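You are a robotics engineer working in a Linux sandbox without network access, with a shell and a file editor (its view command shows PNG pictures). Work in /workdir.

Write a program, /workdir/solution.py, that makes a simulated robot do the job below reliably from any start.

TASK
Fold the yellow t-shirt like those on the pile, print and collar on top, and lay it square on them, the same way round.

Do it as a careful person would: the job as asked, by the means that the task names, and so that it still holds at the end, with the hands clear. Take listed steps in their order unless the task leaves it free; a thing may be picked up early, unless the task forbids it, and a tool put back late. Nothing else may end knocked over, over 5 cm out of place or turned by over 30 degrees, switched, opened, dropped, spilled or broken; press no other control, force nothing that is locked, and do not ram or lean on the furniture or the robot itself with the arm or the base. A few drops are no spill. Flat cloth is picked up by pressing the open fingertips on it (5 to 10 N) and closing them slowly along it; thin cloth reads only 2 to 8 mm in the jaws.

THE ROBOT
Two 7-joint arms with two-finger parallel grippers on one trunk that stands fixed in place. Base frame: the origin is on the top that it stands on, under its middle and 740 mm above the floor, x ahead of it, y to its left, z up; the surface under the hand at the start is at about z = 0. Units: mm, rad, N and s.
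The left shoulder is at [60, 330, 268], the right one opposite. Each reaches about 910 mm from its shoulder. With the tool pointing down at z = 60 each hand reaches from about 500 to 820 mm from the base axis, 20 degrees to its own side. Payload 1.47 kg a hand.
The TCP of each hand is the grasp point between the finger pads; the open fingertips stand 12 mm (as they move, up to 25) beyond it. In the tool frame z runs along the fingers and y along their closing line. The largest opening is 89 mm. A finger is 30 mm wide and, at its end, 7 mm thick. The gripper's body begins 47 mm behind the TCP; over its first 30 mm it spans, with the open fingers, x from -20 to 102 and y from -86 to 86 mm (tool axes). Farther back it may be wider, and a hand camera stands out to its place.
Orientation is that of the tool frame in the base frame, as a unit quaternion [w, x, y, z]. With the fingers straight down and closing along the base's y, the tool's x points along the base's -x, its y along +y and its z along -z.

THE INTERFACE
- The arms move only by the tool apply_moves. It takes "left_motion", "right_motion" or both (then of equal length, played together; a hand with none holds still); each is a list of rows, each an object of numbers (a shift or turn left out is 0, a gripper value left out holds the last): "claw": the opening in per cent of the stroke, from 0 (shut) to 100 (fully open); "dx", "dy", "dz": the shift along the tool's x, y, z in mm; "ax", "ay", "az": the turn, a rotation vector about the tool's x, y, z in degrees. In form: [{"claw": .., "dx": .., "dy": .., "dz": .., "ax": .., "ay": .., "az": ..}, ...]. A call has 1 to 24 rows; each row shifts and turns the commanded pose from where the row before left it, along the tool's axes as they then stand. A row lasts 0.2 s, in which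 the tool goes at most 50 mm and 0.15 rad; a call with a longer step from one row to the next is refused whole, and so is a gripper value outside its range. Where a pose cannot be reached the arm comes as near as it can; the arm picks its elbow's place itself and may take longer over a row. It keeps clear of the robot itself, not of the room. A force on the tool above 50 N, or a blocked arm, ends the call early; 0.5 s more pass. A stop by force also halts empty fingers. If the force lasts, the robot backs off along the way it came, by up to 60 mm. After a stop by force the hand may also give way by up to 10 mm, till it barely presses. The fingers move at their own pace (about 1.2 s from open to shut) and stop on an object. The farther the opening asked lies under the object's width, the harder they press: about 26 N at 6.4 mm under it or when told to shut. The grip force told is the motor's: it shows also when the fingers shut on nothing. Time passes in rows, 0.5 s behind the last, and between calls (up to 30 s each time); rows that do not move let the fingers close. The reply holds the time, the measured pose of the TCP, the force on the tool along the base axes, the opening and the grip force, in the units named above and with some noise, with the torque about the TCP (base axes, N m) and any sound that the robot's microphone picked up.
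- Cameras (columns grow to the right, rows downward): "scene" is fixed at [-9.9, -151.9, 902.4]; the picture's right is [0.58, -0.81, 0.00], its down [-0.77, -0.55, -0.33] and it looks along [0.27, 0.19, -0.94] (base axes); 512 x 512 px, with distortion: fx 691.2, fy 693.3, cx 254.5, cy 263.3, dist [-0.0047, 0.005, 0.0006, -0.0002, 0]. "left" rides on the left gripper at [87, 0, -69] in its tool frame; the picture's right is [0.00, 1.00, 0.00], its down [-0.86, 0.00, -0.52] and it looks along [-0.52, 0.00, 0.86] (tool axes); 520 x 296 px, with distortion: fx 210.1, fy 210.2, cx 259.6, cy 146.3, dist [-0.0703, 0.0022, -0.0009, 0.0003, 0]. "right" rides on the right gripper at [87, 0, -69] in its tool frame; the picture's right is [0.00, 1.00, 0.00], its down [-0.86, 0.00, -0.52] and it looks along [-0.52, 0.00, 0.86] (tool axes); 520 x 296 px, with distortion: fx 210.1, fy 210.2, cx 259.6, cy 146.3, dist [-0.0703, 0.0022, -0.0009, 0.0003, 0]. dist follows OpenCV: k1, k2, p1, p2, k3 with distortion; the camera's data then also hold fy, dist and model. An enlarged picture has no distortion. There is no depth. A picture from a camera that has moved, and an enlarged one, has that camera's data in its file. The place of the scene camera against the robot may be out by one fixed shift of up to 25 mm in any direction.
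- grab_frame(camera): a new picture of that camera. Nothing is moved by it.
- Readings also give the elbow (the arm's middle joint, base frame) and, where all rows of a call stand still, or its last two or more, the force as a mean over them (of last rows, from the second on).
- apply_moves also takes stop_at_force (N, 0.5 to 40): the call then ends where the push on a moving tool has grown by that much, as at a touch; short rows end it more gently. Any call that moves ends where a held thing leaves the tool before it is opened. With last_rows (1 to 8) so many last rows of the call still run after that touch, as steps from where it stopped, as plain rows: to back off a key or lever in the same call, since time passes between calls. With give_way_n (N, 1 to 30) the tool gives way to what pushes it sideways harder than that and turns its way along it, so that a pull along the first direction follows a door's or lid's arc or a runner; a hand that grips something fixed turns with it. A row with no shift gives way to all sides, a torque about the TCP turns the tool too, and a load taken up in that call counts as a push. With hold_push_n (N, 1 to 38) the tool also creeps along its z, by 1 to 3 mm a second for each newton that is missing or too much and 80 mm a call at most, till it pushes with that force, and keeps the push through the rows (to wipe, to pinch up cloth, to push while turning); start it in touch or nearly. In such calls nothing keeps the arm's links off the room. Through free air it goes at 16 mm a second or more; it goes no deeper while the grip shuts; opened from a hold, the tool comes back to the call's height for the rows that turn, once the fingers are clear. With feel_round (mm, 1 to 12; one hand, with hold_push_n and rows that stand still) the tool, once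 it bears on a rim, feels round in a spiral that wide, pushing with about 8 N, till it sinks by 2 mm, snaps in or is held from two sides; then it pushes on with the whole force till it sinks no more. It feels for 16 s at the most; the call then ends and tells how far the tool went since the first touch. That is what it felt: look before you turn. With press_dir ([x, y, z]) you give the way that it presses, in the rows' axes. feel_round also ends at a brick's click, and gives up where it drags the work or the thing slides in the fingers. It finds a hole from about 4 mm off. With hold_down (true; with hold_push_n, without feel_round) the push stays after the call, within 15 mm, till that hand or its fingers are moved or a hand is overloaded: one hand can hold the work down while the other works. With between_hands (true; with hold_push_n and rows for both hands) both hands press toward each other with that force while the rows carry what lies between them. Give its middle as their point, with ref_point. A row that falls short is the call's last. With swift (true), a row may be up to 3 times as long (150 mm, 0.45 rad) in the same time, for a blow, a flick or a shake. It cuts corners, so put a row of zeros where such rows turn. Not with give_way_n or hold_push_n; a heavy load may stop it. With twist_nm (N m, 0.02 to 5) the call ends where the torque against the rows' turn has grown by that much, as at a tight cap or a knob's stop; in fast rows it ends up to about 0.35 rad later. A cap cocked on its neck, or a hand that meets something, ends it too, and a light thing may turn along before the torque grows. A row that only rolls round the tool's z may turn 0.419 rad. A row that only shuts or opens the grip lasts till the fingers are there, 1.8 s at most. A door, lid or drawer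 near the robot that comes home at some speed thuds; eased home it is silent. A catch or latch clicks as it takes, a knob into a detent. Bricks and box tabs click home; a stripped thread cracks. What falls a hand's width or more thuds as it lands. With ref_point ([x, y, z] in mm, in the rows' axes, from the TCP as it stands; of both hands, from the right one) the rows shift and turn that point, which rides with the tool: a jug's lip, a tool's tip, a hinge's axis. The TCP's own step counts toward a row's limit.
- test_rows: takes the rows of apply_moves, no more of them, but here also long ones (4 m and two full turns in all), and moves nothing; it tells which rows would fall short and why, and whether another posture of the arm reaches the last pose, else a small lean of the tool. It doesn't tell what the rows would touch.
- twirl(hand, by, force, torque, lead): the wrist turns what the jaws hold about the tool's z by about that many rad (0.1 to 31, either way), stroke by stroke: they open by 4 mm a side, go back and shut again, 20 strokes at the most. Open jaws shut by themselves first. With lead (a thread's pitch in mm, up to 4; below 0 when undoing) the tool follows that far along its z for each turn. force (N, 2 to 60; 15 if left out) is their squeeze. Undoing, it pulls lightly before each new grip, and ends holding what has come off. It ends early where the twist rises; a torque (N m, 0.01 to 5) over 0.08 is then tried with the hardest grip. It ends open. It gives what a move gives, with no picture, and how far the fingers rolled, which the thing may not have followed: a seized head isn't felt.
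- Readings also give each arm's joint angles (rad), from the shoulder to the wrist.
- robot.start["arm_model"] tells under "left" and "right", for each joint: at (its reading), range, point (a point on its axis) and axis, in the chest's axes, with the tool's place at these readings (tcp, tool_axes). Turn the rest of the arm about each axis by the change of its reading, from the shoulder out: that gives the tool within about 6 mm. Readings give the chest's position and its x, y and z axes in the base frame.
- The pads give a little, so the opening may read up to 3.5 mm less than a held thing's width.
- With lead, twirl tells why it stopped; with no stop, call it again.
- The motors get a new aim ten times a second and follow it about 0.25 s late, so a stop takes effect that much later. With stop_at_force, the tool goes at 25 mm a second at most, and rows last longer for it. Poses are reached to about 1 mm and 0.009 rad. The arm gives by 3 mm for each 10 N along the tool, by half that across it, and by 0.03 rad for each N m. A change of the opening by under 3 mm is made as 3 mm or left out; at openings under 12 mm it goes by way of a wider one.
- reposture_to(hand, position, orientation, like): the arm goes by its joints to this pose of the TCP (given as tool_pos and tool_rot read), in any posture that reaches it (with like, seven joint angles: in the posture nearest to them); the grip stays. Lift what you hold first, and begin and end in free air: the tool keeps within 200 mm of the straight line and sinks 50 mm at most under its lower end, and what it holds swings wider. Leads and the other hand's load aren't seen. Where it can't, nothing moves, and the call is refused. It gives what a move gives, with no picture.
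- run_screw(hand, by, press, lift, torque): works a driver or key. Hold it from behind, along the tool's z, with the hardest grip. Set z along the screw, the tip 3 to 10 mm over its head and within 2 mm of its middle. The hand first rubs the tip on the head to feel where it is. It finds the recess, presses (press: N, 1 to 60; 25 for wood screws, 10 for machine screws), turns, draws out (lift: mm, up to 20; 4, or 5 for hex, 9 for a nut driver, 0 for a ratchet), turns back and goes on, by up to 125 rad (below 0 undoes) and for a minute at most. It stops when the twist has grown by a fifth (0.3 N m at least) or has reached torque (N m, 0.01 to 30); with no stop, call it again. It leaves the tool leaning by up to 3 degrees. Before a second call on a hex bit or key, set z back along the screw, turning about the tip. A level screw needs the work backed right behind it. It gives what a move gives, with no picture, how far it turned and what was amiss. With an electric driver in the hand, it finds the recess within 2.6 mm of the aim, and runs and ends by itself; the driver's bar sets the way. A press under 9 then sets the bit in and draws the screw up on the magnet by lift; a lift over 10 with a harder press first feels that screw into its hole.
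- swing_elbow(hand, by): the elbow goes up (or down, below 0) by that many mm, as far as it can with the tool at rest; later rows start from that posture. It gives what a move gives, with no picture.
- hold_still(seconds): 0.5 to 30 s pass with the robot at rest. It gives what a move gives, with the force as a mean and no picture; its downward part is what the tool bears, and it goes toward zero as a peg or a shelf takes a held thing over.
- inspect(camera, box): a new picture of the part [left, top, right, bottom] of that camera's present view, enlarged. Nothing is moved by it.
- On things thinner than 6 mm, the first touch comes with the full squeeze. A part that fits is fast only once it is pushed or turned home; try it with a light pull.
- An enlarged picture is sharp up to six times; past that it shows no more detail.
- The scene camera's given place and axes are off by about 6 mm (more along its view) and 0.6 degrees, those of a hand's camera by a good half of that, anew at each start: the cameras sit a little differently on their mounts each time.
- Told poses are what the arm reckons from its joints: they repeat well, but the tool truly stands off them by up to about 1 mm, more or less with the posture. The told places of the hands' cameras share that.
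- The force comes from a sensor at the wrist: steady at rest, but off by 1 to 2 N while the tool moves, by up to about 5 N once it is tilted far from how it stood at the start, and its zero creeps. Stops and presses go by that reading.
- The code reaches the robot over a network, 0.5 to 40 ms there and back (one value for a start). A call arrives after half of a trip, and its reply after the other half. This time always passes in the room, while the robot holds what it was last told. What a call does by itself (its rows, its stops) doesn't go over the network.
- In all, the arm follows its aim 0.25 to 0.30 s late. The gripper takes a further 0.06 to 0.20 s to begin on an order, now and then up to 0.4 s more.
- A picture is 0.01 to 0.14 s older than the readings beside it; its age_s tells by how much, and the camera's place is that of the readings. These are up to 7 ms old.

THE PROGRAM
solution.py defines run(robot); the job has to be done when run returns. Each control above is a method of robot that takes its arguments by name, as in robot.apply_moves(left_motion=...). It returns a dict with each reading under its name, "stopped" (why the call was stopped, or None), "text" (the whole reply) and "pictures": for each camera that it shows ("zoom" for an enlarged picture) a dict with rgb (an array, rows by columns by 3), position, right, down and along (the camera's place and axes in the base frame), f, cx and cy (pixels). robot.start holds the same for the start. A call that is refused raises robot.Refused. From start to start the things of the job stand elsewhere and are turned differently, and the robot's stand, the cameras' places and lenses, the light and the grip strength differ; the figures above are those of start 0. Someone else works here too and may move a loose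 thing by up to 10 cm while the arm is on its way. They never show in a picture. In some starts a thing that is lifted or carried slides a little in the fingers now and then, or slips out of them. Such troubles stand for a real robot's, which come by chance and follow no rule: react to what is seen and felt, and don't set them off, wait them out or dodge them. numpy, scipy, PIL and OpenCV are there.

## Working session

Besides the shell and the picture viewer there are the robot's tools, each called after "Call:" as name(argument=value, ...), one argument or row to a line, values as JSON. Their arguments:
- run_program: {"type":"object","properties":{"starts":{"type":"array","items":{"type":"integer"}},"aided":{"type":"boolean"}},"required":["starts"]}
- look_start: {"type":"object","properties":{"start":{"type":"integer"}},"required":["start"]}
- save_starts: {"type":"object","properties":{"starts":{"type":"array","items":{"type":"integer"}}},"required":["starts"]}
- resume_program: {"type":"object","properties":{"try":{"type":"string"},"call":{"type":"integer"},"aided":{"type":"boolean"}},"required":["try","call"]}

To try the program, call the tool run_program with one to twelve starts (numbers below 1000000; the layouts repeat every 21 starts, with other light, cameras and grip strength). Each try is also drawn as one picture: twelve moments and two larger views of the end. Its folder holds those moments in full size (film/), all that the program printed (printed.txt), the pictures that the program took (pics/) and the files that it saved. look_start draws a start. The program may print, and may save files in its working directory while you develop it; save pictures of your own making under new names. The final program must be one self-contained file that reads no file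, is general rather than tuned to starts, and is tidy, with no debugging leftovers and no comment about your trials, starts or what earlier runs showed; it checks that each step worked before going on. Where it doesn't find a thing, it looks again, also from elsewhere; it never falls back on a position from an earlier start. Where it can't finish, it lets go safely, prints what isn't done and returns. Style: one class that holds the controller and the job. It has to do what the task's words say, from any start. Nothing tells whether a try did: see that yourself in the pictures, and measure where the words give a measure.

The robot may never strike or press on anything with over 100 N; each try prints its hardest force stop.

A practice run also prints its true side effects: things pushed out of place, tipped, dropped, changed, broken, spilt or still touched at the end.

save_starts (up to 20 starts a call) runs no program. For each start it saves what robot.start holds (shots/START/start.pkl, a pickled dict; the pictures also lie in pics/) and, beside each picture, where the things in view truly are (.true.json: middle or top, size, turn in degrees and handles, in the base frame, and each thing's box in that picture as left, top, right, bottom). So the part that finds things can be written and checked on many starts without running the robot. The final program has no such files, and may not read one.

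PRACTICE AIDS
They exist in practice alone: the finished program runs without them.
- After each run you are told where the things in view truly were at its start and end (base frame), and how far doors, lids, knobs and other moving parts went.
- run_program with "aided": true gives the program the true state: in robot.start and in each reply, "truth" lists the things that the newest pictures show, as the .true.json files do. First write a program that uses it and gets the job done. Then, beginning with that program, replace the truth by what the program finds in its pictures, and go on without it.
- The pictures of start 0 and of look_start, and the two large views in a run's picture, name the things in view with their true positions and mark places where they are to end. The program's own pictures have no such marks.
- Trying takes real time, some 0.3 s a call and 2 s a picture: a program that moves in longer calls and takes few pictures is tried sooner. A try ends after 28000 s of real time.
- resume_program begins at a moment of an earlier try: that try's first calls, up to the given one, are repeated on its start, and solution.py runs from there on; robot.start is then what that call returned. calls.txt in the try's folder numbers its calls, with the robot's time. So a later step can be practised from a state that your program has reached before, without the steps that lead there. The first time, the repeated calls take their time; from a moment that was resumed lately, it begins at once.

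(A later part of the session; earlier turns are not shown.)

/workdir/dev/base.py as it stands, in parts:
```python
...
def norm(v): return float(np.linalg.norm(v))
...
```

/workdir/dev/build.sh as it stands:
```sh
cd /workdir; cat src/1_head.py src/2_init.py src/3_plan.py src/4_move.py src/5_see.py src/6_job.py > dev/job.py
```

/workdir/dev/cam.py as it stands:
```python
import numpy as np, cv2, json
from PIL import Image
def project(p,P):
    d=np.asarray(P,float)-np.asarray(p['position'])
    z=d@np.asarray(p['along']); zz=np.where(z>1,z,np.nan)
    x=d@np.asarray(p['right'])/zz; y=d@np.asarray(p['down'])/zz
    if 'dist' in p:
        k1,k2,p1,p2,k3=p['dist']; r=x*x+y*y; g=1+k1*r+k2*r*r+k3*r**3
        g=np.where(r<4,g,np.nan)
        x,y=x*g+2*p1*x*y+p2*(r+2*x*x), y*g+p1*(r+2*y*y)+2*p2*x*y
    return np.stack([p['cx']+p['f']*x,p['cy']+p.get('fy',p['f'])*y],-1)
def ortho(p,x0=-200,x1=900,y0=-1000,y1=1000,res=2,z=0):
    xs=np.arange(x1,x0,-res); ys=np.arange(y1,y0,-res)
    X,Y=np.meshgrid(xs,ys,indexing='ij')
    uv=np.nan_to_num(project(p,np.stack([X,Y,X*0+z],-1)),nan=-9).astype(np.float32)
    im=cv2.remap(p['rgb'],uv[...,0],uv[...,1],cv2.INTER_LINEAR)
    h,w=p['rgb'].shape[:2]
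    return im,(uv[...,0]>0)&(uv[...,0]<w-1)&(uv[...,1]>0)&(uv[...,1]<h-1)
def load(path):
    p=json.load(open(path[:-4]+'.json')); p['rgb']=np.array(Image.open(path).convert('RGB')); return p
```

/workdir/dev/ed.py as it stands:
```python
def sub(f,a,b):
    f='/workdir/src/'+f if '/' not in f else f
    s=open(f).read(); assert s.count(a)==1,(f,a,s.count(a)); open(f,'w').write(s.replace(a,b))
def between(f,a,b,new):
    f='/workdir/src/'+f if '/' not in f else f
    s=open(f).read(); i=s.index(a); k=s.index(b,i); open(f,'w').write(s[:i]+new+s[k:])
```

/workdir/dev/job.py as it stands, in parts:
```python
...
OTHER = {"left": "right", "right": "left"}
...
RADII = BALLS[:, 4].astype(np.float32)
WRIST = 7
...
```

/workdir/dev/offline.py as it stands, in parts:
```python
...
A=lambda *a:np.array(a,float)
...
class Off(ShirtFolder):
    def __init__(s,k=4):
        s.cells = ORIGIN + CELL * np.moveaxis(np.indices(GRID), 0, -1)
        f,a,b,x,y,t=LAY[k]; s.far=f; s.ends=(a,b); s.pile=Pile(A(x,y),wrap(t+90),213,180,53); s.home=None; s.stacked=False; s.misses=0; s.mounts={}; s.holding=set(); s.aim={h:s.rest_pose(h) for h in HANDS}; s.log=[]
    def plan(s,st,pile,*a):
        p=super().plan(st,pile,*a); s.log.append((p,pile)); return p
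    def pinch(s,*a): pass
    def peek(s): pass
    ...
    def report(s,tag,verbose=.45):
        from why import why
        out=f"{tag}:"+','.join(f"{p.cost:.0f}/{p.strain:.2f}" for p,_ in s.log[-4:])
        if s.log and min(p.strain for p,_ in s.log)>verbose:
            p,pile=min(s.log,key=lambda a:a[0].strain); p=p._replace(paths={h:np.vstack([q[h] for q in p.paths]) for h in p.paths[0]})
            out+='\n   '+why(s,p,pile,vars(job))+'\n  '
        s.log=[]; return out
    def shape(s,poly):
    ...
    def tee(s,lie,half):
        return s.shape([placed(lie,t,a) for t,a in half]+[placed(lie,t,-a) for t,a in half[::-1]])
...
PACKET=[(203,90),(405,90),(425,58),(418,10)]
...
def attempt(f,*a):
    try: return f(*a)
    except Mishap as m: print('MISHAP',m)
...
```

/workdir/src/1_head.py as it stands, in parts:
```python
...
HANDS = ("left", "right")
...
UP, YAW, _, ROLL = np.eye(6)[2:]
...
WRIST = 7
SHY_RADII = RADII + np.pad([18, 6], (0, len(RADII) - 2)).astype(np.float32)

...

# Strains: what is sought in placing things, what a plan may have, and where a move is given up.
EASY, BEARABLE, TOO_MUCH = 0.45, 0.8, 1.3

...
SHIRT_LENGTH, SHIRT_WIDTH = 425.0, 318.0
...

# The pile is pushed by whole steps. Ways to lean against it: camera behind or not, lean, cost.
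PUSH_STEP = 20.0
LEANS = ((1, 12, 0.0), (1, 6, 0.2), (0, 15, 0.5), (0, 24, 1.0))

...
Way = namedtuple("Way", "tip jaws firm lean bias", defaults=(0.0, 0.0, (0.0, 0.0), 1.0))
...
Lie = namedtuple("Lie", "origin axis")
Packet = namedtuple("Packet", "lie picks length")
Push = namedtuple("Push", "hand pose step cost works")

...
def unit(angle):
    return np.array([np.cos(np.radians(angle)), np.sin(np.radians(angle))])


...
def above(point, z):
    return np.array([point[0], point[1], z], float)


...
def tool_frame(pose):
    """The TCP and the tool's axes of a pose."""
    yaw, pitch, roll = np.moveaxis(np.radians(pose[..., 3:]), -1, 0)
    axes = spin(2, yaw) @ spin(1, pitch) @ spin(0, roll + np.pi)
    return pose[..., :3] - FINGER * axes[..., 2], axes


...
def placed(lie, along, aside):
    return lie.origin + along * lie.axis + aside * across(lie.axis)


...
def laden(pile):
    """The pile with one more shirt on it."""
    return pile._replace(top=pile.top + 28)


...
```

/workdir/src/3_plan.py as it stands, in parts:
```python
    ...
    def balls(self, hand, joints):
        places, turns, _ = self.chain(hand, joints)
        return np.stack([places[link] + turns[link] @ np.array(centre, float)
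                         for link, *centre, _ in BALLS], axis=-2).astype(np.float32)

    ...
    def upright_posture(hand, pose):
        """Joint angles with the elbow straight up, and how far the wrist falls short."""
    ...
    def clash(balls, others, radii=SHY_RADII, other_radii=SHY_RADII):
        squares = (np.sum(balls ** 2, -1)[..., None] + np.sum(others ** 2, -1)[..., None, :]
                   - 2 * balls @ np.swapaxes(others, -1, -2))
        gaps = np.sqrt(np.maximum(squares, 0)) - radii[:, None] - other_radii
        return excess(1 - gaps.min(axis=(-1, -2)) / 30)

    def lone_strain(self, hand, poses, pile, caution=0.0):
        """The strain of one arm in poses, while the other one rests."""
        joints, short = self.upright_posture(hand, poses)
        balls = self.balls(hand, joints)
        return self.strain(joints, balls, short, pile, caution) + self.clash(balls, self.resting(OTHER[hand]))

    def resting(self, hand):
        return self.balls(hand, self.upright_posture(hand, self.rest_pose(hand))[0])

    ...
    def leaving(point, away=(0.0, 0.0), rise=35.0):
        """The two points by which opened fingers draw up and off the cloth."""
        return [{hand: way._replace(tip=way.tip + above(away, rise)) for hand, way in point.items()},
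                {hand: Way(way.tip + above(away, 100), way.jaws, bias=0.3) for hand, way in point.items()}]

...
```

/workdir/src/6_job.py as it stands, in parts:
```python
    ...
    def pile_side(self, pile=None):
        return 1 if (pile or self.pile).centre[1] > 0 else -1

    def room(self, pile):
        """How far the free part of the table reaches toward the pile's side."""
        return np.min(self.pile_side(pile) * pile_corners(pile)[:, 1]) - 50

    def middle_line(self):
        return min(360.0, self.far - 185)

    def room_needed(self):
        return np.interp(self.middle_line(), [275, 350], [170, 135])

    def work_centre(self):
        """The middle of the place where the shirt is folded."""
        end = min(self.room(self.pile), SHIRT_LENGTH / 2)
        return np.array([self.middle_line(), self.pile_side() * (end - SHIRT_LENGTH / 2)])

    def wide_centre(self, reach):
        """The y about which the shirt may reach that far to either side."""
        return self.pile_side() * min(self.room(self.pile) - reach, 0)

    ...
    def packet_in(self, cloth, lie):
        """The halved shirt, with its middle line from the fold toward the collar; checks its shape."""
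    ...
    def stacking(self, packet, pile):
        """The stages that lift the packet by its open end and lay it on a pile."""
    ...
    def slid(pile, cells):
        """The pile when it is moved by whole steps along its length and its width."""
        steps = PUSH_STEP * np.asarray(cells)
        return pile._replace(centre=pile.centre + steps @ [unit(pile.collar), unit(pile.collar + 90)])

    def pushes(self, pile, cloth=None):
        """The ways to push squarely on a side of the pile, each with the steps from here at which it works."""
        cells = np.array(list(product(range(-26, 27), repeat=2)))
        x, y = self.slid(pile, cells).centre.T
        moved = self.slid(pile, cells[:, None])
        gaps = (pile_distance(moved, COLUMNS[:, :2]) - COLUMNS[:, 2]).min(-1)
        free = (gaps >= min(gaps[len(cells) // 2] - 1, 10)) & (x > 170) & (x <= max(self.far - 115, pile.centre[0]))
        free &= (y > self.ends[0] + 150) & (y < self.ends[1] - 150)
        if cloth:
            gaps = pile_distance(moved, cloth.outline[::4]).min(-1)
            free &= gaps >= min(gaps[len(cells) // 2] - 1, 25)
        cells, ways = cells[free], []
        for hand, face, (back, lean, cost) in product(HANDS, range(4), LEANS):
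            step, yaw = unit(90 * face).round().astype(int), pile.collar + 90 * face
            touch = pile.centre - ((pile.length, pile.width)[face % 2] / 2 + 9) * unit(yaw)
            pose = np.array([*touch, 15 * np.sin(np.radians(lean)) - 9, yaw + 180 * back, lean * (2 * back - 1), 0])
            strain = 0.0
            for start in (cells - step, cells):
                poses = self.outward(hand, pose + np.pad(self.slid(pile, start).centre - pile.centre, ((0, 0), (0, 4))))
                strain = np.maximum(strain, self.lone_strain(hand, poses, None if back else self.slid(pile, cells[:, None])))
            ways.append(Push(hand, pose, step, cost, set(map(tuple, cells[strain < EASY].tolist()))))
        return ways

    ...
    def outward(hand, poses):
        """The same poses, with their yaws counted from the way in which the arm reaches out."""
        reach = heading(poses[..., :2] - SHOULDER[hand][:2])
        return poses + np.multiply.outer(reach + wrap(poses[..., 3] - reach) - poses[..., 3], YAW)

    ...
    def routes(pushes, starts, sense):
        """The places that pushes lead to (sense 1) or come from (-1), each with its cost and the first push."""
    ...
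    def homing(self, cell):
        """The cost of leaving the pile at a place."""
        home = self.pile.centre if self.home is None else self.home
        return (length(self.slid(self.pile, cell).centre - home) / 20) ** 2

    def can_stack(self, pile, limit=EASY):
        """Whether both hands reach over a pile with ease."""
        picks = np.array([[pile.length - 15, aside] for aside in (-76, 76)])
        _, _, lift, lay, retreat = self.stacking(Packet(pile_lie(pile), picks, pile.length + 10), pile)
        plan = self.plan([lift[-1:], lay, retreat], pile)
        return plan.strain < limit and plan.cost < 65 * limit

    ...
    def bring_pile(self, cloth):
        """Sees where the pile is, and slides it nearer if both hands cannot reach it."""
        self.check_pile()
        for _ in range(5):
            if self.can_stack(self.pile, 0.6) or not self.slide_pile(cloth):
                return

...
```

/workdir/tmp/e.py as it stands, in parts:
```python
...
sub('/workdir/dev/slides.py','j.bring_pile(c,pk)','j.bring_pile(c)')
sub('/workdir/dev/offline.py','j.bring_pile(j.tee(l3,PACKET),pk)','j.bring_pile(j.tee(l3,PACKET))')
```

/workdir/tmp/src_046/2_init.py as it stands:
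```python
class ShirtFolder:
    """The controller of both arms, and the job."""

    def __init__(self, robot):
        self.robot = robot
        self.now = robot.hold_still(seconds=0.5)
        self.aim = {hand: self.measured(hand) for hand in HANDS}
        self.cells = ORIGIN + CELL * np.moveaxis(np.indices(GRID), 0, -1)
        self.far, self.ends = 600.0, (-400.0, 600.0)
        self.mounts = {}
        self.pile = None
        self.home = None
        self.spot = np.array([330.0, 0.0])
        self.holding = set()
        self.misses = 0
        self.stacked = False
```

```bash
cd /workdir; cat dev/mv.py; grep -n "c4[7-9]\]\|c5[0-5]\]" runs/042_start1/moves.txt | cut -c1-700; echo; grep -n "c3[0-6]\]\|c7[0-8]\]" runs/046_start22/moves.txt | cut -c1-500
```

```text
import sys,re,glob
r,a,b=sys.argv[1],int(sys.argv[2]),int(sys.argv[3])
for l in open(glob.glob('/workdir/runs/%s*/moves.txt'%r)[0] if 'start' not in r else '/workdir/runs/%s/moves.txt'%r):
    n=int(re.search(r' c(\d+)\]',l).group(1))
    if a<=n<=b:
        l=re.sub(r" T\[[^\]]*\]| e\[[^\]]*\]|_motion|'|, ",lambda m:',' if m.group(0)==', ' else '',l); l=l.replace('apply_moves ','').replace('reposture_to','rep')
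        print(l.strip()[:230])
28:[712s t=74 c47] reposture_to {'hand': 'right'} l:[400, 439, 260, 0, 0, 0] F[0.1, -0.2, 0.1] T[0.04, 0.02, 0.0] o0.0 q3=-0.0 e[-7, 310, 557] r:[400, -440, 260, 0, 0, 0] F[0.1, -0.1, -0.3] T[0.02, 0.01, 0.01] o88.7 q3=-0.0 e[-6, -312, 558]  
29:[714s t=75 c49] reposture_to {'hand': 'left'} l:[400, 440, 261, 0, 0, 0] F[0.0, -0.2, 0.1] T[0.03, 0.0, 0.0] o0.0 q3=-0.0 e[-7, 310, 557] r:[400, -440, 261, 0, 0, 0] F[-0.2, -0.1, 0.1] T[0.02, -0.03, 0.0] o88.7 q3=-0.0 e[-7, -312, 558]  
30:[717s t=78 c51] reposture_to {'hand': 'left'} l:[342, -206, 199, -101, 7, 0] F[0.1, -0.2, 0.0] T[0.03, 0.02, 0.0] o0.0 q3=0.0 e[151, 147, 485] r:[400, -440, 261, 0, 0, 0] F[0.0, 0.0, 0.1] T[0.0, -0.01, 0.0] o88.7 q3=-0.0 e[-7, -312, 557]  
31:[720s t=81 c52] apply_moves {'left_motion': 5} l:[188, -208, 124, -101, 7, 0] F[0.3, -0.2, 0.0] T[0.03, 0.04, 0.0] o0.0 q3=0.1 e[107, 163, 510] r:[400, -440, 261, 0, 0, 0] F[0.0, -0.2, 0.1] T[0.02, 0.0, 0.0] o88.7 q3=-0.0 e[-7, -312, 557]  ['left hand out of reach, approached as far as the arm can: row 5 (row 5: the arm would meet the other arm; short by 17.0 mm and 0.0 rad)']
32:[722s t=83 c53] apply_moves {'left_motion': 1} l:[188, -209, 124, -101, 7, 0] F[0.0, -0.2, 0.2] T[0.03, 0.0, -0.01] o88.7 q3=0.1 e[107, 162, 509] r:[400, -440, 261, 0, 0, 0] F[-0.1, -0.1, 0.2] T[0.01, -0.02, 0.0] o88.7 q3=-0.0 e[-7, -312, 557]  
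33:[724s t=84 c54] apply_moves {'left_motion': 5} l:[189, -207, 94, -101, 7, 0] F[0.1, -0.2, 0.2] T[0.03, 0.02, 0.0] o88.7 q3=0.1 e[110, 155, 504] r:[400, -440, 261, 0, 0, 0] F[-0.2, -0.2, 0.1] T[0.03, -0.03, 0.0] o88.7 q3=-0.0 e[-7, -312, 557]  ['left hand out of reach, approached as far as the arm can: row 2 (row 2: the arm would meet the other arm; short by 18.0 mm and 0.0 rad)']
34:[727s t=86 c55] reposture_to {'hand': 'left'} l:[400, 440, 260, 0, 0, 0] F[0.4, -0.2, -0.1] T[0.03, 0.06, 0.0] o88.7 q3=-0.0 e[-6, 311, 558] r:[400, -440, 261, 0, 0, 0] F[-0.2, -0.1, 0.4] T[0.02, -0.02, 0.0] o88.7 q3=-0.0 e[-7, -312, 557]  

13:[73s t=41 c31] reposture_to {'hand': 'right'} l:[400, 440, 261, 0, 0, 0] F[0.0, -0.5, 0.0] T[0.07, 0.01, 0.0] o0.0 q3=-0.0 e[-6, 310, 558] r:[320, -440, 280, 90, 0, 0] F[0.1, 0.1, 0.2] T[-0.01, 0.01, 0.01] o88.3 q3=0.0 e[-71, -268, 528]  
14:[76s t=44 c33] reposture_to {'hand': 'right'} l:[400, 440, 261, 0, 0, 0] F[0.2, -0.5, -0.2] T[0.07, 0.02, -0.01] o0.0 q3=-0.0 e[-6, 310, 558] r:[319, 0, 280, 90, 0, 0] F[0.1, -0.1, 0.1] T[0.01, 0.01, 0.0] o88.3 q3=0.0 e[56, -336, 566]  
15:[80s t=46 c35] reposture_to {'hand': 'right'} l:[400, 440, 261, 0, 0, 0] F[-0.1, -0.4, -0.1] T[0.06, -0.01, 0.0] o0.0 q3=-0.0 e[-6, 310, 558] r:[320, -220, 280, 90, 0, 0] F[0.1, -0.1, 0.2] T[0.02, 0.02, 0.01] o88.3 q3=-0.0 e[-72, -387, 528]  
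40:[482s t=106 c71] reposture_to {'hand': 'right'} l:[401, 441, 260, 0, 0, 0] F[0.0, -0.3, -0.3] T[0.04, 0.0, 0.0] o88.8 q3=-0.0 e[-6, 310, 558] r:[400, -440, 259, 0, 0, 0] F[0.3, -0.2, 0.0] T[0.04, 0.04, 0.01] o88.3 q3=-0.0 e[-6, -314, 558]  
41:[484s t=108 c73] reposture_to {'hand': 'left'} l:[320, 221, 280, -50, 0, 0] F[0.1, -0.2, 0.0] T[0.04, 0.02, -0.01] o88.8 q3=-0.0 e[-74, 387, 528] r:[400, -440, 260, 0, 0, 0] F[0.3, -0.3, 0.2] T[0.05, 0.04, 0.01] o88.3 q3=-0.0 e[-7, -314, 558]  
42:[487s t=110 c76] reposture_to {'hand': 'left'} l:[320, -220, 279, -50, 0, 0] F[0.3, -0.3, -0.6] T[0.03, 0.05, 0.0] o88.8 q3=0.0 e[141, 163, 501] r:[400, -440, 260, 0, 0, 0] F[0.2, -0.2, 0.2] T[0.03, 0.03, 0.01] o88.3 q3=-0.0 e[-7, -314, 558]  
43:[491s t=113 c78] reposture_to {'hand': 'left'} l:[401, 439, 260, 0, 0, 0] F[0.0, -0.3, -0.3] T[0.04, -0.01, -0.01] o88.8 q3=-0.0 e[-6, 311, 558] r:[400, -440, 260, 0, 0, 0] F[0.3, -0.3, 0.2] T[0.05, 0.03, 0.02] o88.3 q3=-0.0 e[-7, -314, 558]  
```

```bash
cd /workdir; cat > tmp/l1.py <<'E'
import sys; sys.path.insert(0,'/workdir/dev')
from offline import *
j=Off(1)
def gap(h,p):
    b=j.balls(h,j.upright_posture(h,A(*p))[0]); o=j.resting(OTHER[h])
    g=np.linalg.norm(b[:,None]-o[None],axis=-1)-RADII[:,None]-RADII; k=np.unravel_index(g.argmin(),g.shape)
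    return round(float(g.min())),tuple(map(int,k)),round(float(j.lone_strain(h,A(*p),None)),2)
print(gap('left',(188,-208,124,259,7,0)),gap('left',(189,-207,94,259,7,0)))
for lean in (12,6):
  for off in (0,15,28):
    for z in (-7,40,80,120):
        f=unit(79); p=A(181,-176)+off*unit(-11)
        print(lean,off,z,gap('left',(*p,z,259,lean,0)),gap('left',(*(p-22*f),z,259,lean,0)))
for lean in (15,24):
  for off in (0,28):
    for z in (-7,60,120):
        f=unit(79); p=A(181,-176)+off*unit(-11)
        print('front',lean,off,z,gap('left',(*p,z,79,-lean,0)),gap('left',(*(p-22*f),z,79,-lean,0)), gap('left',(*p,z,79-360,-lean,0)))
E
python tmp/l1.py
```

```text
(23, (15, 0), 154.69) (36, (11, 0), 154.35)
12 0 -7 (20, (8, 0), 160.37) (3, (8, 0), 162.76)
12 0 40 (25, (8, 0), 159.07) (8, (8, 0), 161.36)
12 0 80 (35, (9, 0), 157.81) (18, (9, 0), 159.87)
12 0 120 (30, (15, 0), 157.19) (19, (14, 0), 159.08)
12 15 -7 (30, (8, 0), 157.69) (14, (8, 0), 159.4)
12 15 40 (34, (8, 0), 156.47) (19, (8, 0), 158.12)
12 15 80 (44, (9, 0), 155.41) (28, (9, 0), 156.84)
12 15 120 (41, (15, 0), 154.63) (29, (11, 0), 156.02)
12 28 -7 (38, (8, 0), 155.55) (24, (8, 0), 156.92)
12 28 40 (43, (8, 0), 154.4) (28, (8, 0), 155.74)
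12 28 80 (53, (9, 0), 153.49) (37, (9, 0), 154.64)
12 28 120 (50, (15, 0), 152.64) (37, (11, 0), 153.86)
6 0 -7 (43, (8, 0), 155.51) (25, (8, 0), 157.33)
6 0 40 (48, (8, 0), 154.77) (31, (8, 0), 156.45)
6 0 80 (52, (15, 0), 154.23) (35, (9, 0), 155.81)
6 0 120 (30, (15, 0), 154.1) (18, (15, 0), 156.15)
6 15 -7 (51, (8, 0), 153.15) (34, (8, 0), 154.54)
6 15 40 (56, (8, 0), 152.43) (39, (8, 0), 153.77)
6 15 80 (61, (15, 0), 151.87) (44, (9, 0), 153.21)
6 15 120 (41, (15, 0), 151.43) (30, (15, 0), 153.11)
6 28 -7 (59, (8, 0), 151.17) (43, (8, 0), 152.42)
6 28 40 (64, (8, 0), 150.44) (48, (8, 0), 151.74)
6 28 80 (69, (9, 0), 149.88) (53, (9, 0), 151.24)
6 28 120 (50, (15, 0), 149.36) (40, (15, 0), 150.83)
front 15 0 -7 (10, (8, 0), 1.66) (-6, (8, 0), 3.29) (10, (8, 0), 8.46)
front 15 0 60 (20, (8, 0), 0.9) (5, (8, 0), 2.06) (20, (8, 0), 8.05)
front 15 0 120 (34, (10, 0), 0.21) (15, (10, 0), 1.2) (34, (10, 0), 7.65)
front 15 28 -7 (29, (8, 0), 0.39) (16, (8, 0), 1.16) (29, (8, 0), 8.05)
front 15 28 60 (38, (8, 0), 0.11) (25, (8, 0), 0.58) (38, (8, 0), 8.15)
front 15 28 120 (49, (10, 0), 0.0) (31, (10, 0), 0.3) (49, (10, 0), 8.37)
front 24 0 -7 (-15, (8, 0), 4.76) (-26, (8, 0), 6.95) (-15, (8, 0), 10.93)
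front 24 0 60 (-11, (8, 0), 3.9) (-21, (8, 0), 5.69) (-11, (8, 0), 10.47)
front 24 0 120 (9, (9, 0), 1.67) (-4, (9, 0), 3.06) (9, (9, 0), 8.61)
front 24 28 -7 (8, (8, 0), 1.77) (-1, (8, 0), 2.64) (8, (8, 0), 8.76)
front 24 28 60 (12, (8, 0), 1.48) (3, (8, 0), 2.25) (12, (8, 0), 8.89)
front 24 28 120 (30, (9, 0), 0.38) (17, (10, 0), 1.07) (30, (9, 0), 8.21)
```

```bash
cd /workdir; cat > tmp/e3.py <<'E'
import sys; sys.path.insert(0,'/workdir/dev')
from ed import *
sub('src/1_head.py','''# The pile is pushed by whole steps. Ways to lean against it: camera behind or not, lean, cost.
PUSH_STEP = 20.0
LEANS = ((1, 12, 0.0), (1, 6, 0.2), (0, 15, 0.5), (0, 24, 1.0))''','''# The pile is pushed by whole steps. Ways to push it: camera behind or not, lean, way off the middle, cost.
PUSH_STEP = 20.0
STANCES = ((1, 12, 0, 0.0), (1, 6, 0, 0.2), (0, 15, 0, 0.5), (0, 24, 0, 1.0),
           (1, 6, 26, 1.0), (1, 6, -26, 1.0), (0, 15, 26, 1.3), (0, 15, -26, 1.3))''')
between('src/6_job.py','        for hand, face, (back, lean, cost) in product(HANDS, range(4), LEANS):','        return ways','''        for hand, face, (back, lean, aside, cost) in product(HANDS, range(4), STANCES):
            step, yaw = unit(90 * face).round().astype(int), pile.collar + 90 * face
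            touch = placed(Lie(pile.centre, unit(yaw)), -(pile.length, pile.width)[face % 2] / 2 - 9, aside)
            pose = np.array([*touch, 15 * np.sin(np.radians(lean)) - 9, yaw + 180 * back, lean * (2 * back - 1), 0])
            strain = 0.0
            for start, rise in ((cells - step, 120), (cells - step, 0), (cells, 0)):
                poses = pose + rise * UP + np.pad(self.slid(pile, start).centre - pile.centre, ((0, 0), (0, 4)))
                moved = None if back else self.slid(pile, cells[:, None])
                strain = np.maximum(strain, self.lone_strain(hand, self.outward(hand, poses), moved))
            if (hand, face, back, lean, aside) not in self.barred:
                ways.append(Push(hand, pose, step, cost, set(map(tuple, cells[strain < EASY].tolist())), (hand, face, back, lean, aside)))
''')
sub('src/1_head.py','"hand pose step cost works")','"hand pose step cost works kind")')
sub('src/2_init.py','''        self.misses = 0
''','''        self.barred = set()
        self.misses = 0
''')
sub('dev/offline.py','s.misses=0;','s.misses=0; s.barred=set();')
E
cat dev/ed.py; python tmp/e3.py; bash dev/build.sh; python dev/slides.py 1 2 20
```

```text
def sub(f,a,b):
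    f='/workdir/src/'+f if '/' not in f else f
    s=open(f).read(); assert s.count(a)==1,(f,a,s.count(a)); open(f,'w').write(s.replace(a,b))
def between(f,a,b,new):
    f='/workdir/src/'+f if '/' not in f else f
    s=open(f).read(); i=s.index(a); k=s.index(b,i); open(f,'w').write(s[:i]+new+s[k:])
== 1 [204. -80.] -14.0
   aside [ 360. -410.]
   shove [204. -80.] [310. 347.] left [256.   6.]
MISHAP the arms cannot reach
   stack:119/7.82,119/7.82
   shove [310. 347.] [204. -80.] left [436.   6.]
   10s
== 2 [221. 534.] -179.0
MISHAP the arms cannot reach
   stack:109/1.22,109/1.22
   6s
== 20 [263.  88.] -165.0
   shove [263.  88.] [289.  -9.] right [105.  12.]
   shove [289.  -9.] [424.  28.] left [195.  12.]
   shove [424.  28.] [341. 337.] left [285.  12.]
   stack:23/0.12
   shove [341. 337.] [398. 124.] left [105.   6.]
   shove [398. 124.] [263.  88.] left [15. 12.]
   14s
```

```bash
cd /workdir; cat > tmp/l2.py <<'E'
import sys; sys.path.insert(0,'/workdir/dev')
from offline import *
def pk(j):
    s=j.pile_side(); w=j.work_centre(); lie=Lie(w-A(0,s*212),A(0,s)); l3=Lie(placed(lie,400,0),-lie.axis); c=j.tee(l3,PACKET)
    return c,j.packet_in(c._replace(printed=np.tile(placed(l3,270,0),(1000,1))),l3)
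j=Off(1); j.pile=j.pile._replace(centre=A(310,347)); c,p=pk(j); print(p); attempt(j.stack,p); print(j.report('stack'))
for k in (0,8,12,4,15):
    j=Off(k)
    if k==8: j.pile=j.pile._replace(centre=A(362,-342))
    c,p=pk(j); pl=j.plan(j.stacking(p,j.pile),j.pile); print(k,pl.cost,pl.strain,{h:v[-1] for h,v in pl.paths[0].items()})
j=Off(2); c,p=pk(j)
ps=j.pushes(j.pile,c); th=j.routes(ps,{(0,0):0.},1); print(len(th), [(q.kind,len(q.works)) for q in ps if tuple(q.step) in q.works])
homes = {cell: j.homing(cell) for cell in product(range(-26, 27), repeat=2) if j.homing(cell) < 3}
back = j.routes(j.pushes(laden(j.pile)), homes, -1); print(len(back))
print(np.array([j.slid(j.pile,c).centre for c in th]).min(0),np.array([j.slid(j.pile,c).centre for c in th]).max(0))
E
python tmp/l2.py
```

```text
Packet(lie=Lie(origin=array([360., -44.]), axis=array([ 0., -1.])), picks=array([[195., -71.],
       [195.,  71.]]), length=np.float64(222.0))
MISHAP the arms cannot reach
stack:119/7.82,119/7.82
   left strain 0.00 at [274 430 193  76   0  24] q [ 0.23 -0.45  0.    2.49  0.19  1.48 -1.15] short 0 rear -81 front 432
   right strain 7.82 at [ 288 -216   50  -31   -1   16] q [ 0.35 -0.69  0.    3.2   0.38  0.42  0.57] short 14 rear -140 front 372
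   gap 26 [3, 13, 15] [ 431 -239    0    0    0    0] [ 289 -239    0  -15   12   36]
  
0 31.340835345466232 0.1900496780872345 {'left': array([289., 209.,   0.,  15.,  12., -24.]), 'right': array([431., 209.,   0., -15.,   0., -12.])}
8 21.00526847575253 0.20051820576190948 {'left': array([289., 259.,   0.,  15.,  12., -24.]), 'right': array([431., 259.,   0., -15.,   0.,   0.])}
12 27.487251861412798 0.1900496780872345 {'left': array([289., 209.,   0.,  15.,  12., -24.]), 'right': array([431., 209.,   0., -15.,   0., -12.])}
4 20.90893029098376 0.13058502972126007 {'left': array([ 289., -255.,    0.,    0.,    0.,   12.]), 'right': array([ 431., -255.,    0.,   -0.,   12.,   24.])}
15 46.65030366658579 0.3645288646221161 {'left': array([ 205., -211.,    0.,    0.,    0.,   12.]), 'right': array([ 347., -211.,    0.,    0.,   12.,   24.])}
9 [(('left', 0, 1, 12, 0), 359), (('left', 0, 1, 6, 0), 376), (('left', 0, 0, 15, 0), 284), (('left', 0, 0, 24, 0), 218), (('left', 0, 1, 6, 26), 375), (('left', 0, 1, 6, -26), 373), (('left', 0, 0, 15, 26), 285), (('left', 0, 0, 15, -26), 277), (('left', 1, 1, 12, 0), 404), (('left', 1, 1, 6, 0), 416), (('left', 1, 0, 15, 0), 391), (('left', 1, 0, 24, 0), 367), (('left', 1, 1, 6, 26), 425), (('left', 1, 1, 6, -26), 398), (('left', 1, 0, 15, 26), 399), (('left', 1, 0, 15, -26), 365)]
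429
[181.01 474.01] [222.05 534.  ]
```

```bash
cd /workdir; cat > tmp/l2.py <<'E'
import sys; sys.path.insert(0,'/workdir/dev')
from offline import *
def pk(j):
    s=j.pile_side(); w=j.work_centre(); lie=Lie(w-A(0,s*212),A(0,s)); l3=Lie(placed(lie,400,0),-lie.axis); c=j.tee(l3,PACKET)
    return c,j.packet_in(c._replace(printed=np.tile(placed(l3,270,0),(1000,1))),l3)
def parts(j,h,p):
    Q,S=j.upright_posture(h,p); b=j.balls(h,Q); o=j.resting(OTHER[h])
    g=np.linalg.norm(b[:,None]-o[None],axis=-1)-RADII[:,None]-RADII; k=np.unravel_index(g.argmin(),g.shape)
    own=j.clash(b[WRIST:],b[:2],RADII[WRIST:],RADII[:2]-20)
    return f"{p.round()} q{Q.round(2)} short {S:.0f} strain {j.strain(Q,b,S,None):.2f} own {own:.2f} gap {g.min():.0f} {tuple(map(int,k))}"
j=Off(2); c,p=pk(j)
for q in j.pushes(j.pile,c):
    if q.kind[1] in (2,3):
        f=np.r_[unit(j.pile.collar+90*q.kind[1]),0,0,0,0]
        s=[float(j.lone_strain(q.hand,j.outward(q.hand,q.pose+d),None)) for d in (0*f,-20*f,-20*f+120*UP)]
        if max(s)<4: print(q.kind,np.round(s,2),parts(j,q.hand,j.outward(q.hand,q.pose-20*f)))
pl=j.plan(j.stacking(p,j.pile),j.pile)
for st in pl.paths[-2:]:
    for a,b in zip(st['left'],st['right']): print(parts(j,'right',b),'|',a.round())
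E
python tmp/l2.py
```

```text
('left', 2, 1, 12, 0) [1.68 1.5  0.34] [ 86. 532.  -6. 181.  12.   0.] q[ 1.55 -0.39  0.    3.16 -0.54  0.41 -1.1 ] short 3 strain 1.50 own 0.11 gap 456 (3, 3)
('left', 2, 1, 6, 0) [1.99 1.98 0.32] [ 86. 532.  -7. 181.   6.   0.] q[ 1.49 -0.4   0.    3.18 -0.3   0.36 -1.39] short 4 strain 1.98 own 0.29 gap 453 (3, 3)
('left', 2, 0, 15, 0) [1.31 1.16 0.33] [ 86. 532.  -5.   1. -15.   0.] q[ 1.6  -0.37  0.    3.15 -0.64  0.45  2.17] short 2 strain 1.16 own 0.03 gap 460 (2, 2)
('left', 2, 0, 24, 0) [0.68 0.57 0.21] [ 86. 532.  -3.   1. -24.   0.] q[ 1.76 -0.3   0.    3.08 -0.8   0.59  2.47] short 1 strain 0.57 own 0.00 gap 477 (2, 2)
('left', 2, 1, 6, 26) [0.78 0.77 0.09] [ 85. 558.  -7. 181.   6.   0.] q[ 1.49 -0.28  0.    3.09 -0.32  0.33 -1.36] short 2 strain 0.77 own 0.00 gap 479 (2, 2)
('left', 2, 0, 15, 26) [0.57 0.49 0.09] [ 85. 558.  -5.   1. -15.   0.] q[ 1.58 -0.26  0.    3.05 -0.67  0.43  2.19] short 2 strain 0.49 own 0.00 gap 483 (2, 2)
('left', 2, 0, 15, -26) [3.98 3.5  0.74] [ 86. 506.  -5.   1. -15.   0.] q[ 1.63 -0.53  0.    3.24 -0.56  0.5   2.12] short 4 strain 3.50 own 1.24 gap 417 (3, 3)
('right', 3, 0, 15, 0) [1.54 0.7  0.27] [223. 415.  -5.  91. -15.   0.] q[ 1.34  1.12  0.    0.98  0.09  0.78 -0.31] short 0 strain 0.00 own 0.00 gap 23 (7, 0)
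('right', 3, 0, 24, 0) [0.4  0.16 0.44] [223. 415.  -3.  91. -24.   0.] q[ 1.34  1.    0.    1.27  0.22  0.47 -0.43] short 0 strain 0.00 own 0.00 gap 36 (7, 0)
('right', 3, 0, 15, 26) [3.13 2.3  1.78] [197. 415.  -5.  91. -15.   0.] q[ 1.37  1.09  0.    1.05  0.08  0.75 -0.27] short 0 strain 0.03 own 0.00 gap 3 (7, 0)
('right', 3, 0, 15, -26) [2.35 0.02 0.09] [249. 415.  -5.  91. -15.   0.] q[ 1.3   1.17  0.    0.9   0.1   0.82 -0.34] short 0 strain 0.00 own 0.00 gap 44 (7, 0)
[341. 464. 227. -74.  36.  24.] q[ 1.23  0.85  0.    1.07 -0.05  0.48  2.7 ] short 0 strain 0.00 own 0.00 gap 11 (12, 13) | [338. 608. 227. -89.   0.   0.]
[277. 463. 193. -74.  36.  12.] q[1.28 0.84 0.   1.12 0.26 0.55 2.46] short 0 strain 0.00 own 0.00 gap 50 (10, 13) | [274. 607. 193. -89.   0.   0.]
[210. 462. 139. -59.  36.   0.] q[1.27 1.01 0.   0.89 0.6  0.89 2.  ] short 0 strain 0.00 own 0.00 gap 57 (8, 13) | [207. 606. 139. -89.   0.   0.]
[159. 461.  79. -29.  36.  12.] q[1.31 1.09 0.   0.9  0.72 0.88 1.49] short 0 strain 0.00 own 0.00 gap 37 (7, 0) | [157. 605.  79. -89.   0.   0.]
[ 99. 460.  79.  16.  36.  36.] q[1.32 1.17 0.   0.83 0.97 1.03 0.77] short 1 strain 0.22 own 0.00 gap 33 (7, 0) | [ 97. 604.  79. -74.   0.   0.]
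[ 99. 460. 179.  16.  36.  36.] q[1.31 1.05 0.   0.78 0.9  1.14 0.91] short 0 strain 0.30 own 0.00 gap 15 (13, 0) | [ 97. 604. 179. -74.   0.   0.]
```

```bash
cd /workdir; cat > tmp/e4.py <<'E'
import sys; sys.path.insert(0,'/workdir/dev')
from ed import *
sub('1_head.py','np.pad([18, 6]','np.pad([21, 6]')
sub('1_head.py','EASY, BEARABLE, TOO_MUCH = 0.45, 0.8, 1.3','EASY, FAIR, BEARABLE, TOO_MUCH = 0.45, 0.6, 0.8, 1.3')
sub('1_head.py','# Strains: what is sought in placing things, what a plan may have, and where a move is given up.','# Strains: what is sought in placing the pile, what will do there, what a plan may have, and where a move is given up.')
sub('6_job.py','cells[strain < EASY]','cells[strain < FAIR]')
sub('6_job.py','self.can_stack(self.pile, 0.6)','self.can_stack(self.pile, FAIR)')
sub('3_plan.py','Way(way.tip + above(away, 100), way.jaws, bias=0.3)','Way(way.tip + above(away, 250) * 0.4, way.jaws, bias=0.3)')
between('6_job.py','    def room_needed(self):','    def wide_centre','''    def room_needed(self):
        """A pile whose collar points away makes the farther hand take the farther corner, which must then lie nearer."""
        return 250 if abs(self.pile.collar) < 60 else np.interp(self.middle_line(), [275, 350], [170, 135])

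    def work_centre(self):
        """The middle of the place where the shirt is folded."""
        end = min(self.room(self.pile), max(SHIRT_LENGTH / 2, self.room_needed() + 10))
        return np.array([self.middle_line(), self.pile_side() * (end - SHIRT_LENGTH / 2)])

''')
sub('dev/offline.py','    def pinch(s,*a): pass','''    def pinch(s,paths,claw=45,pinned=None,depth=0):
        s.tilt=''
        if depth:
            for hand,path in paths.items():
                level = path[-1] - path[-1, 5] * ROLL; sign=np.sign(tool_frame(level)[1][:2, 1] @ pinned); tilts = np.arange(0.0, 21.0, 2.0)
                joints, short = s.upright_posture(hand, level - np.outer(tilts, sign * ROLL)); ok=tilts[s.strain(joints, s.balls(hand, joints), short, None) < BEARABLE]
                s.tilt+=f' {hand[0]}{level[:5].astype(int).tolist()}t{ok.min(initial=99):.0f}-{ok.max(initial=-1):.0f}'.replace(', ',',')''')
sub('dev/offline.py','''        s.log=[]; return out''','''        out+=getattr(s,'tilt',''); s.tilt=''
        s.log=[]; return out''')
E
python tmp/e4.py; bash dev/build.sh; (timeout 550 python dev/offline.py 0 1 2 3 4 5 6 7 8 9 > tmp/off1.txt 2>&1 &) ; timeout 550 python dev/offline.py 10 11 12 13 14 15 16 17 18 19 20 > tmp/off2.txt 2>&1; sleep 15; cat tmp/off1.txt tmp/off2.txt | cut -c1-420
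```

```text
== 0 work [360.  -47.5] trail:1/0.00 trail:0/0.00 trail:1/0.00 spread:2/0.00 spread2:3/0.00 spread2:3/0.00 lay:12/0.21 lay:9/0.06 
 relay:9/0.01 respread:7/0.19 fold:6/0.03 fold:5/0.01 halve:11/0.05,19/0.40 l[286,-242,0,0,0]t0-20 r[434,-242,0,0,12]t0-20 stack [ 265. -425.]:16/0.11,30/0.16 l[289,161,0,14,12]t0-20 r[431,161,0,-15,12]t0-16 10s
   shove [204. -80.] [330. 425.] left [256.   6.]
   shove [330. 425.] [204. -80.] left [436.   6.]
== 1 aside [ 360. -410.] bring [330. 425.]:7/0.01 work [360.   47.5] trail:4/0.00 trail:1/0.00 trail:0/0.00 spread:2/0.00 spread2:3/0.00 spread2:3/0.00 lay:11/0.00 lay:9/0.02 
 relay:9/0.00 respread:7/0.18 fold:5/0.02 fold:6/0.03 halve:14/0.16,12/0.03 l[286,240,0,0,12]t0-20 r[434,240,0,-15,12]t0-2 stack [330. 425.]:9/0.02,26/0.57 l[431,-163,0,0,12]t0-16 r[289,-163,0,15,0]t0-20 17s
== 2 work [360.   0.] trail:3/0.00 trail:0/0.00 trail:0/0.00 spread:1/0.00 spread2:2/0.00 spread2:2/0.00 lay:7/0.00 lay:9/0.03 
 relay:6/0.02 respread:3/0.02 fold:5/0.01 fold:6/0.04 halve:19/0.13,13/0.03 l[286,192,0,0,12]t0-20 r[434,192,0,-15,12]t0-12 stack [221. 534.]:67/0.87,67/0.87,36/0.17,61/0.59 l[289,-211,0,0,0]t0-20 r[431,-211,0,0,12]t0-20 11s
== 3 work [360.   -36.69] trail:1/0.00 trail:1/0.00 trail:0/0.00 spread:1/0.00 spread2:2/0.00 spread2:3/0.02 lay:6/0.01 lay:10/0.01 
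 relay:6/0.01 respread:3/0.00 fold:7/0.09 fold:5/0.02 halve:18/0.26,11/0.03 l[286,156,0,-180,0]t0-8 r[434,156,0,0,12]t0-18 stack [318. 348.]:16/0.07,25/0.12 l[289,-247,0,0,0]t0-20 r[431,-247,0,0,12]t0-20 9s
== 4 work [360.   -44.34] trail:1/0.00 trail:1/0.00 trail:0/0.00 spread:1/0.00 spread2:2/0.02 spread2:4/0.05 lay:6/0.01 lay:9/0.01 
 relay:6/0.01 respread:3/0.01 fold:8/0.13 fold:5/0.02 halve:25/0.17,11/0.01 l[286,148,0,-180,0]t0-8 r[434,148,0,0,12]t0-18 stack [351. 310.]:12/0.04,21/0.13 l[289,-255,0,0,0]t0-18 r[431,-255,0,0,12]t0-20 9s
   shove [326. 253.] [395. 293.] right [210.  12.]
   shove [395. 293.] [365. 345.] left [300.  12.]
   shove [365. 345.] [395. 293.] left [120.  12.]
   shove [395. 293.] [326. 253.] left [30. 12.]
== 5 bring [365. 345.]:19/0.09,19/0.09 work [360.   -48.73] trail:0/0.00 trail:1/0.00 trail:0/0.00 spread:1/0.00 spread2:2/0.00 spread2:4/0.07 lay:7/0.06 lay:10/0.01 
 relay:7/0.06 respread:3/0.01 fold:9/0.16 fold:5/0.02 halve:20/0.26,11/0.00 l[286,144,0,0,0]t0-8 r[434,144,0,0,12]t0-20 stack [365. 345.]:19/0.09,32/0.14 l[289,-259,0,0,0]t0-18 r[431,-259,0,0,12]t0-20 19s
   shove [218. 549.] [375. 462.] left [511.  12.]
   shove [375. 462.] [218. 549.] left [331.  12.]
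== 6 work [360.   0.] trail:3/0.00 trail:0/0.00 trail:0/0.00 spread:1/0.00 spread2:2/0.00 spread2:2/0.00 lay:7/0.00 lay:9/0.03 
 relay:6/0.02 respread:3/0.02 fold:5/0.01 fold:6/0.04 halve:19/0.13,13/0.03 l[286,192,0,0,12]t0-20 r[434,192,0,-15,12]t0-12 stack [375. 462.]:508/17.51,16/0.08,16/0.08,30/0.47 l[289,-211,0,0,0]t0-20 r[431,-211,0,0,12]t0-20 12s
== 7 work [360.   -33.34] trail:1/0.00 trail:1/0.00 trail:0/0.00 spread:1/0.00 spread2:2/0.01 spread2:3/0.02 lay:7/0.04 lay:9/0.03 
 relay:7/0.04 respread:3/0.00 fold:7/0.11 fold:5/0.02 halve:23/0.09,11/0.03 l[286,158,0,-180,0]t0-8 r[434,158,0,0,12]t0-16 stack [326. 321.]:11/0.02,21/0.11 l[289,-245,0,0,0]t0-20 r[431,-245,0,0,12]t0-20 10s
   shove [ 259. -148.] [231. -95.] left [298.  12.]
   shove [231. -95.] [513.  55.] left [208.   6.]
   shove [513.  55.] [307. 444.] left [298.  12.]
MISHAP the arms cannot reach
   shove [307. 444.] [410. 249.] left [478.  12.]
   shove [410. 249.] [286. 184.] left [388.  12.]
   shove [286. 184.] [418. -63.] right [478.   6.]
   shove [418. -63.] [ 259. -148.] left [388.  12.]
== 8 aside [ 360. -478.] bring [307. 444.]:18/0.08,18/0.08,18/0.08 work [360.   47.5] trail:4/0.01 trail:1/0.00 trail:0/0.00 spread:2/0.00 spread2:3/0.00 spread2:3/0.00 lay:11/0.00 lay:9/0.02 
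 relay:9/0.00 respread:7/0.18 fold:5/0.02 fold:6/0.03 halve:14/0.16,12/0.03 l[286,240,0,0,12]t0-20 r[434,240,0,-15,12]t0-2 stack [307. 444.]:18/0.08,60/1.51,60/1.51 34s
   shove [277. 111.] [323. 347.] left [619.  12.]
   shove [323. 347.] [277. 111.] left [439.  12.]
== 10 bring [323. 347.]:12/0.03 work [360.   -24.58] trail:4/0.00 trail:1/0.00 trail:0/0.00 spread:2/0.00 spread2:2/0.02 spread2:3/0.03 lay:6/0.01 lay:9/0.03 
 relay:6/0.01 respread:3/0.00 fold:6/0.06 fold:5/0.03 halve:15/0.26,11/0.03 l[286,168,0,0,0]t0-8 r[434,168,0,0,12]t0-14 stack [323. 347.]:12/0.03,28/0.51 l[289,-235,0,-15,0]t0-20 r[431,-235,0,15,0]t0-20 12s
== 11 work [360.   -26.59] trail:1/0.00 trail:1/0.00 trail:0/0.00 spread:1/0.00 spread2:2/0.00 spread2:3/0.00 lay:6/0.02 lay:9/0.03 
 relay:6/0.02 respread:3/0.00 fold:6/0.07 fold:5/0.03 halve:18/0.26,12/0.03 l[286,165,0,-180,0]t0-6 r[434,165,0,0,12]t0-16 stack [364. 349.]:8/0.02,21/0.10 l[289,-237,0,0,0]t0-20 r[431,-237,0,0,12]t0-20 9s
== 12 work [360.   -44.83] trail:1/0.00 trail:0/0.00 trail:1/0.00 spread:2/0.00 spread2:3/0.00 spread2:3/0.00 lay:10/0.01 lay:9/0.01 
 relay:9/0.01 respread:7/0.17 fold:6/0.03 fold:5/0.02 halve:11/0.08,19/0.37 l[286,-238,0,0,0]t0-20 r[434,-238,0,0,12]t0-20 stack [ 287. -416.]:14/0.27,26/0.15 l[289,165,0,14,12]t0-20 r[431,165,0,-14,12]t0-16 13s
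   shove [213. 640.] [392. 618.] left [533.  12.]
   shove [392. 618.] [360. 360.] left [443.  12.]
   shove [360. 360.] [392. 618.] left [623.  12.]
   shove [392. 618.] [213. 640.] left [353.  12.]
== 13 work [330.   0.] trail:5/0.08 trail:0/0.00 trail:0/0.00 spread:0/0.00 spread2:2/0.01 spread2:2/0.01 lay:6/0.02 lay:11/0.08 
 relay:6/0.02 respread:3/0.03 fold:7/0.06 fold:6/0.02 halve:18/0.07,15/0.27 l[256,192,0,0,12]t0-20 r[404,192,0,0,12]t0-14 stack [360. 360.]:1651/44.52,9/0.05,9/0.05,17/0.15 l[259,-211,0,0,0]t0-20 r[401,-211,0,0,12]t0-20 15s
== 14 work [345.   0.] trail:3/0.11 trail:0/0.00 trail:0/0.00 spread:0/0.00 spread2:2/0.01 spread2:2/0.00 lay:7/0.01 lay:10/0.08 
 relay:7/0.01 respread:3/0.01 fold:6/0.04 fold:6/0.02 halve:17/0.04,12/0.04 l[270,192,0,0,12]t0-20 r[418,192,0,-15,12]t0-14 stack [296. 491.]:17/0.04,25/0.05 l[273,-211,0,0,0]t0-20 r[415,-211,0,0,12]t0-20 8s
== 15 work [277.   0.] trail:3/0.00 trail:0/0.00 trail:0/0.00 spread:0/0.00 spread2:2/0.01 spread2:2/0.01 lay:8/0.02 lay:17/0.17 
 relay:8/0.02 respread:5/0.00 fold:14/0.14 fold:6/0.02 halve:23/0.08,23/0.33 l[350,192,0,0,0]t0-20 r[202,192,0,195,12]t0-20 stack [290. 512.]:24/0.09,41/0.19 l[205,-211,0,0,0]t0-20 r[347,-211,0,0,12]t0-20 9s
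== 16 work [360.   0.] trail:1/0.00 trail:1/0.00 trail:0/0.00 spread:1/0.00 spread2:2/0.00 spread2:2/0.00 lay:7/0.00 lay:9/0.03 
 relay:6/0.02 respread:3/0.02 fold:5/0.01 fold:6/0.04 halve:19/0.13,13/0.03 l[286,192,0,0,12]t0-20 r[434,192,0,-15,12]t0-12 stack [268. 455.]:24/0.12,37/0.24 l[289,-211,0,0,0]t0-20 r[431,-211,0,0,12]t0-20 9s
== 17 work [360.   0.] trail:2/0.01 trail:1/0.00 trail:0/0.00 spread:1/0.00 spread2:2/0.00 spread2:2/0.00 lay:7/0.00 lay:9/0.03 
 relay:6/0.02 respread:3/0.02 fold:5/0.01 fold:6/0.04 halve:19/0.13,13/0.03 l[286,192,0,0,12]t0-20 r[434,192,0,-15,12]t0-12 stack [277. 402.]:18/0.10,27/0.29 l[289,-211,0,0,0]t0-20 r[431,-211,0,0,12]t0-20 8s
== 18 work [360.   0.] trail:1/0.00 trail:1/0.00 trail:0/0.00 spread:1/0.00 spread2:2/0.00 spread2:3/0.00 lay:7/0.00 lay:9/0.03 
 relay:6/0.02 respread:3/0.02 fold:5/0.01 fold:6/0.04 halve:19/0.13,13/0.03 l[286,192,0,0,12]t0-20 r[434,192,0,-15,12]t0-12 stack [328. 388.]:10/0.04,22/0.06 l[289,-211,0,0,0]t0-20 r[431,-211,0,0,12]t0-20 9s
   shove [274. 281.] [282. 340.] left [622.  12.]
   shove [282. 340.] [274. 281.] left [442.  12.]
== 19 bring [282. 340.]:18/0.14 work [277.   -26.03] trail:0/0.00 trail:1/0.00 trail:1/0.04 spread:1/0.04 spread2:2/0.00 spread2:5/0.00 lay:8/0.02 lay:22/0.17,22/0.17 
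 relay:11/0.02,35/0.49,35/0.49 respread:4/0.03 fold:24/0.43 fold:6/0.05 halve:24/0.06,20/0.13 l[202,165,0,0,12]t0-20 r[350,165,0,0,24]t0-18 stack [282. 340.]:18/0.14,40/0.07 l[205,-237,0,0,0]t0-20 r[347,-237,0,0,12]t0-20 13s
   shove [263.  88.] [289.  -9.] right [105.  12.]
   shove [289.  -9.] [424.  28.] left [195.  12.]
   shove [424.  28.] [341. 337.] left [285.  12.]
   shove [341. 337.] [398. 124.] left [105.   6.]
   shove [398. 124.] [263.  88.] left [15. 12.]
== 20 bring [341. 337.]:12/0.01,13/0.01,13/0.01 work [360.   -40.26] trail:4/0.03 trail:1/0.00 trail:0/0.00 spread:1/0.00 spread2:2/0.00 spread2:3/0.03 lay:6/0.01 lay:9/0.01 
 relay:6/0.01 respread:3/0.03 fold:8/0.11 fold:5/0.02 halve:18/0.26,11/0.02 l[286,151,0,-180,0]t0-8 r[434,151,0,0,12]t0-18 stack [341. 337.]:13/0.01,23/0.12 l[289,-251,0,0,0]t0-20 r[431,-251,0,0,12]t0-20 18s
```

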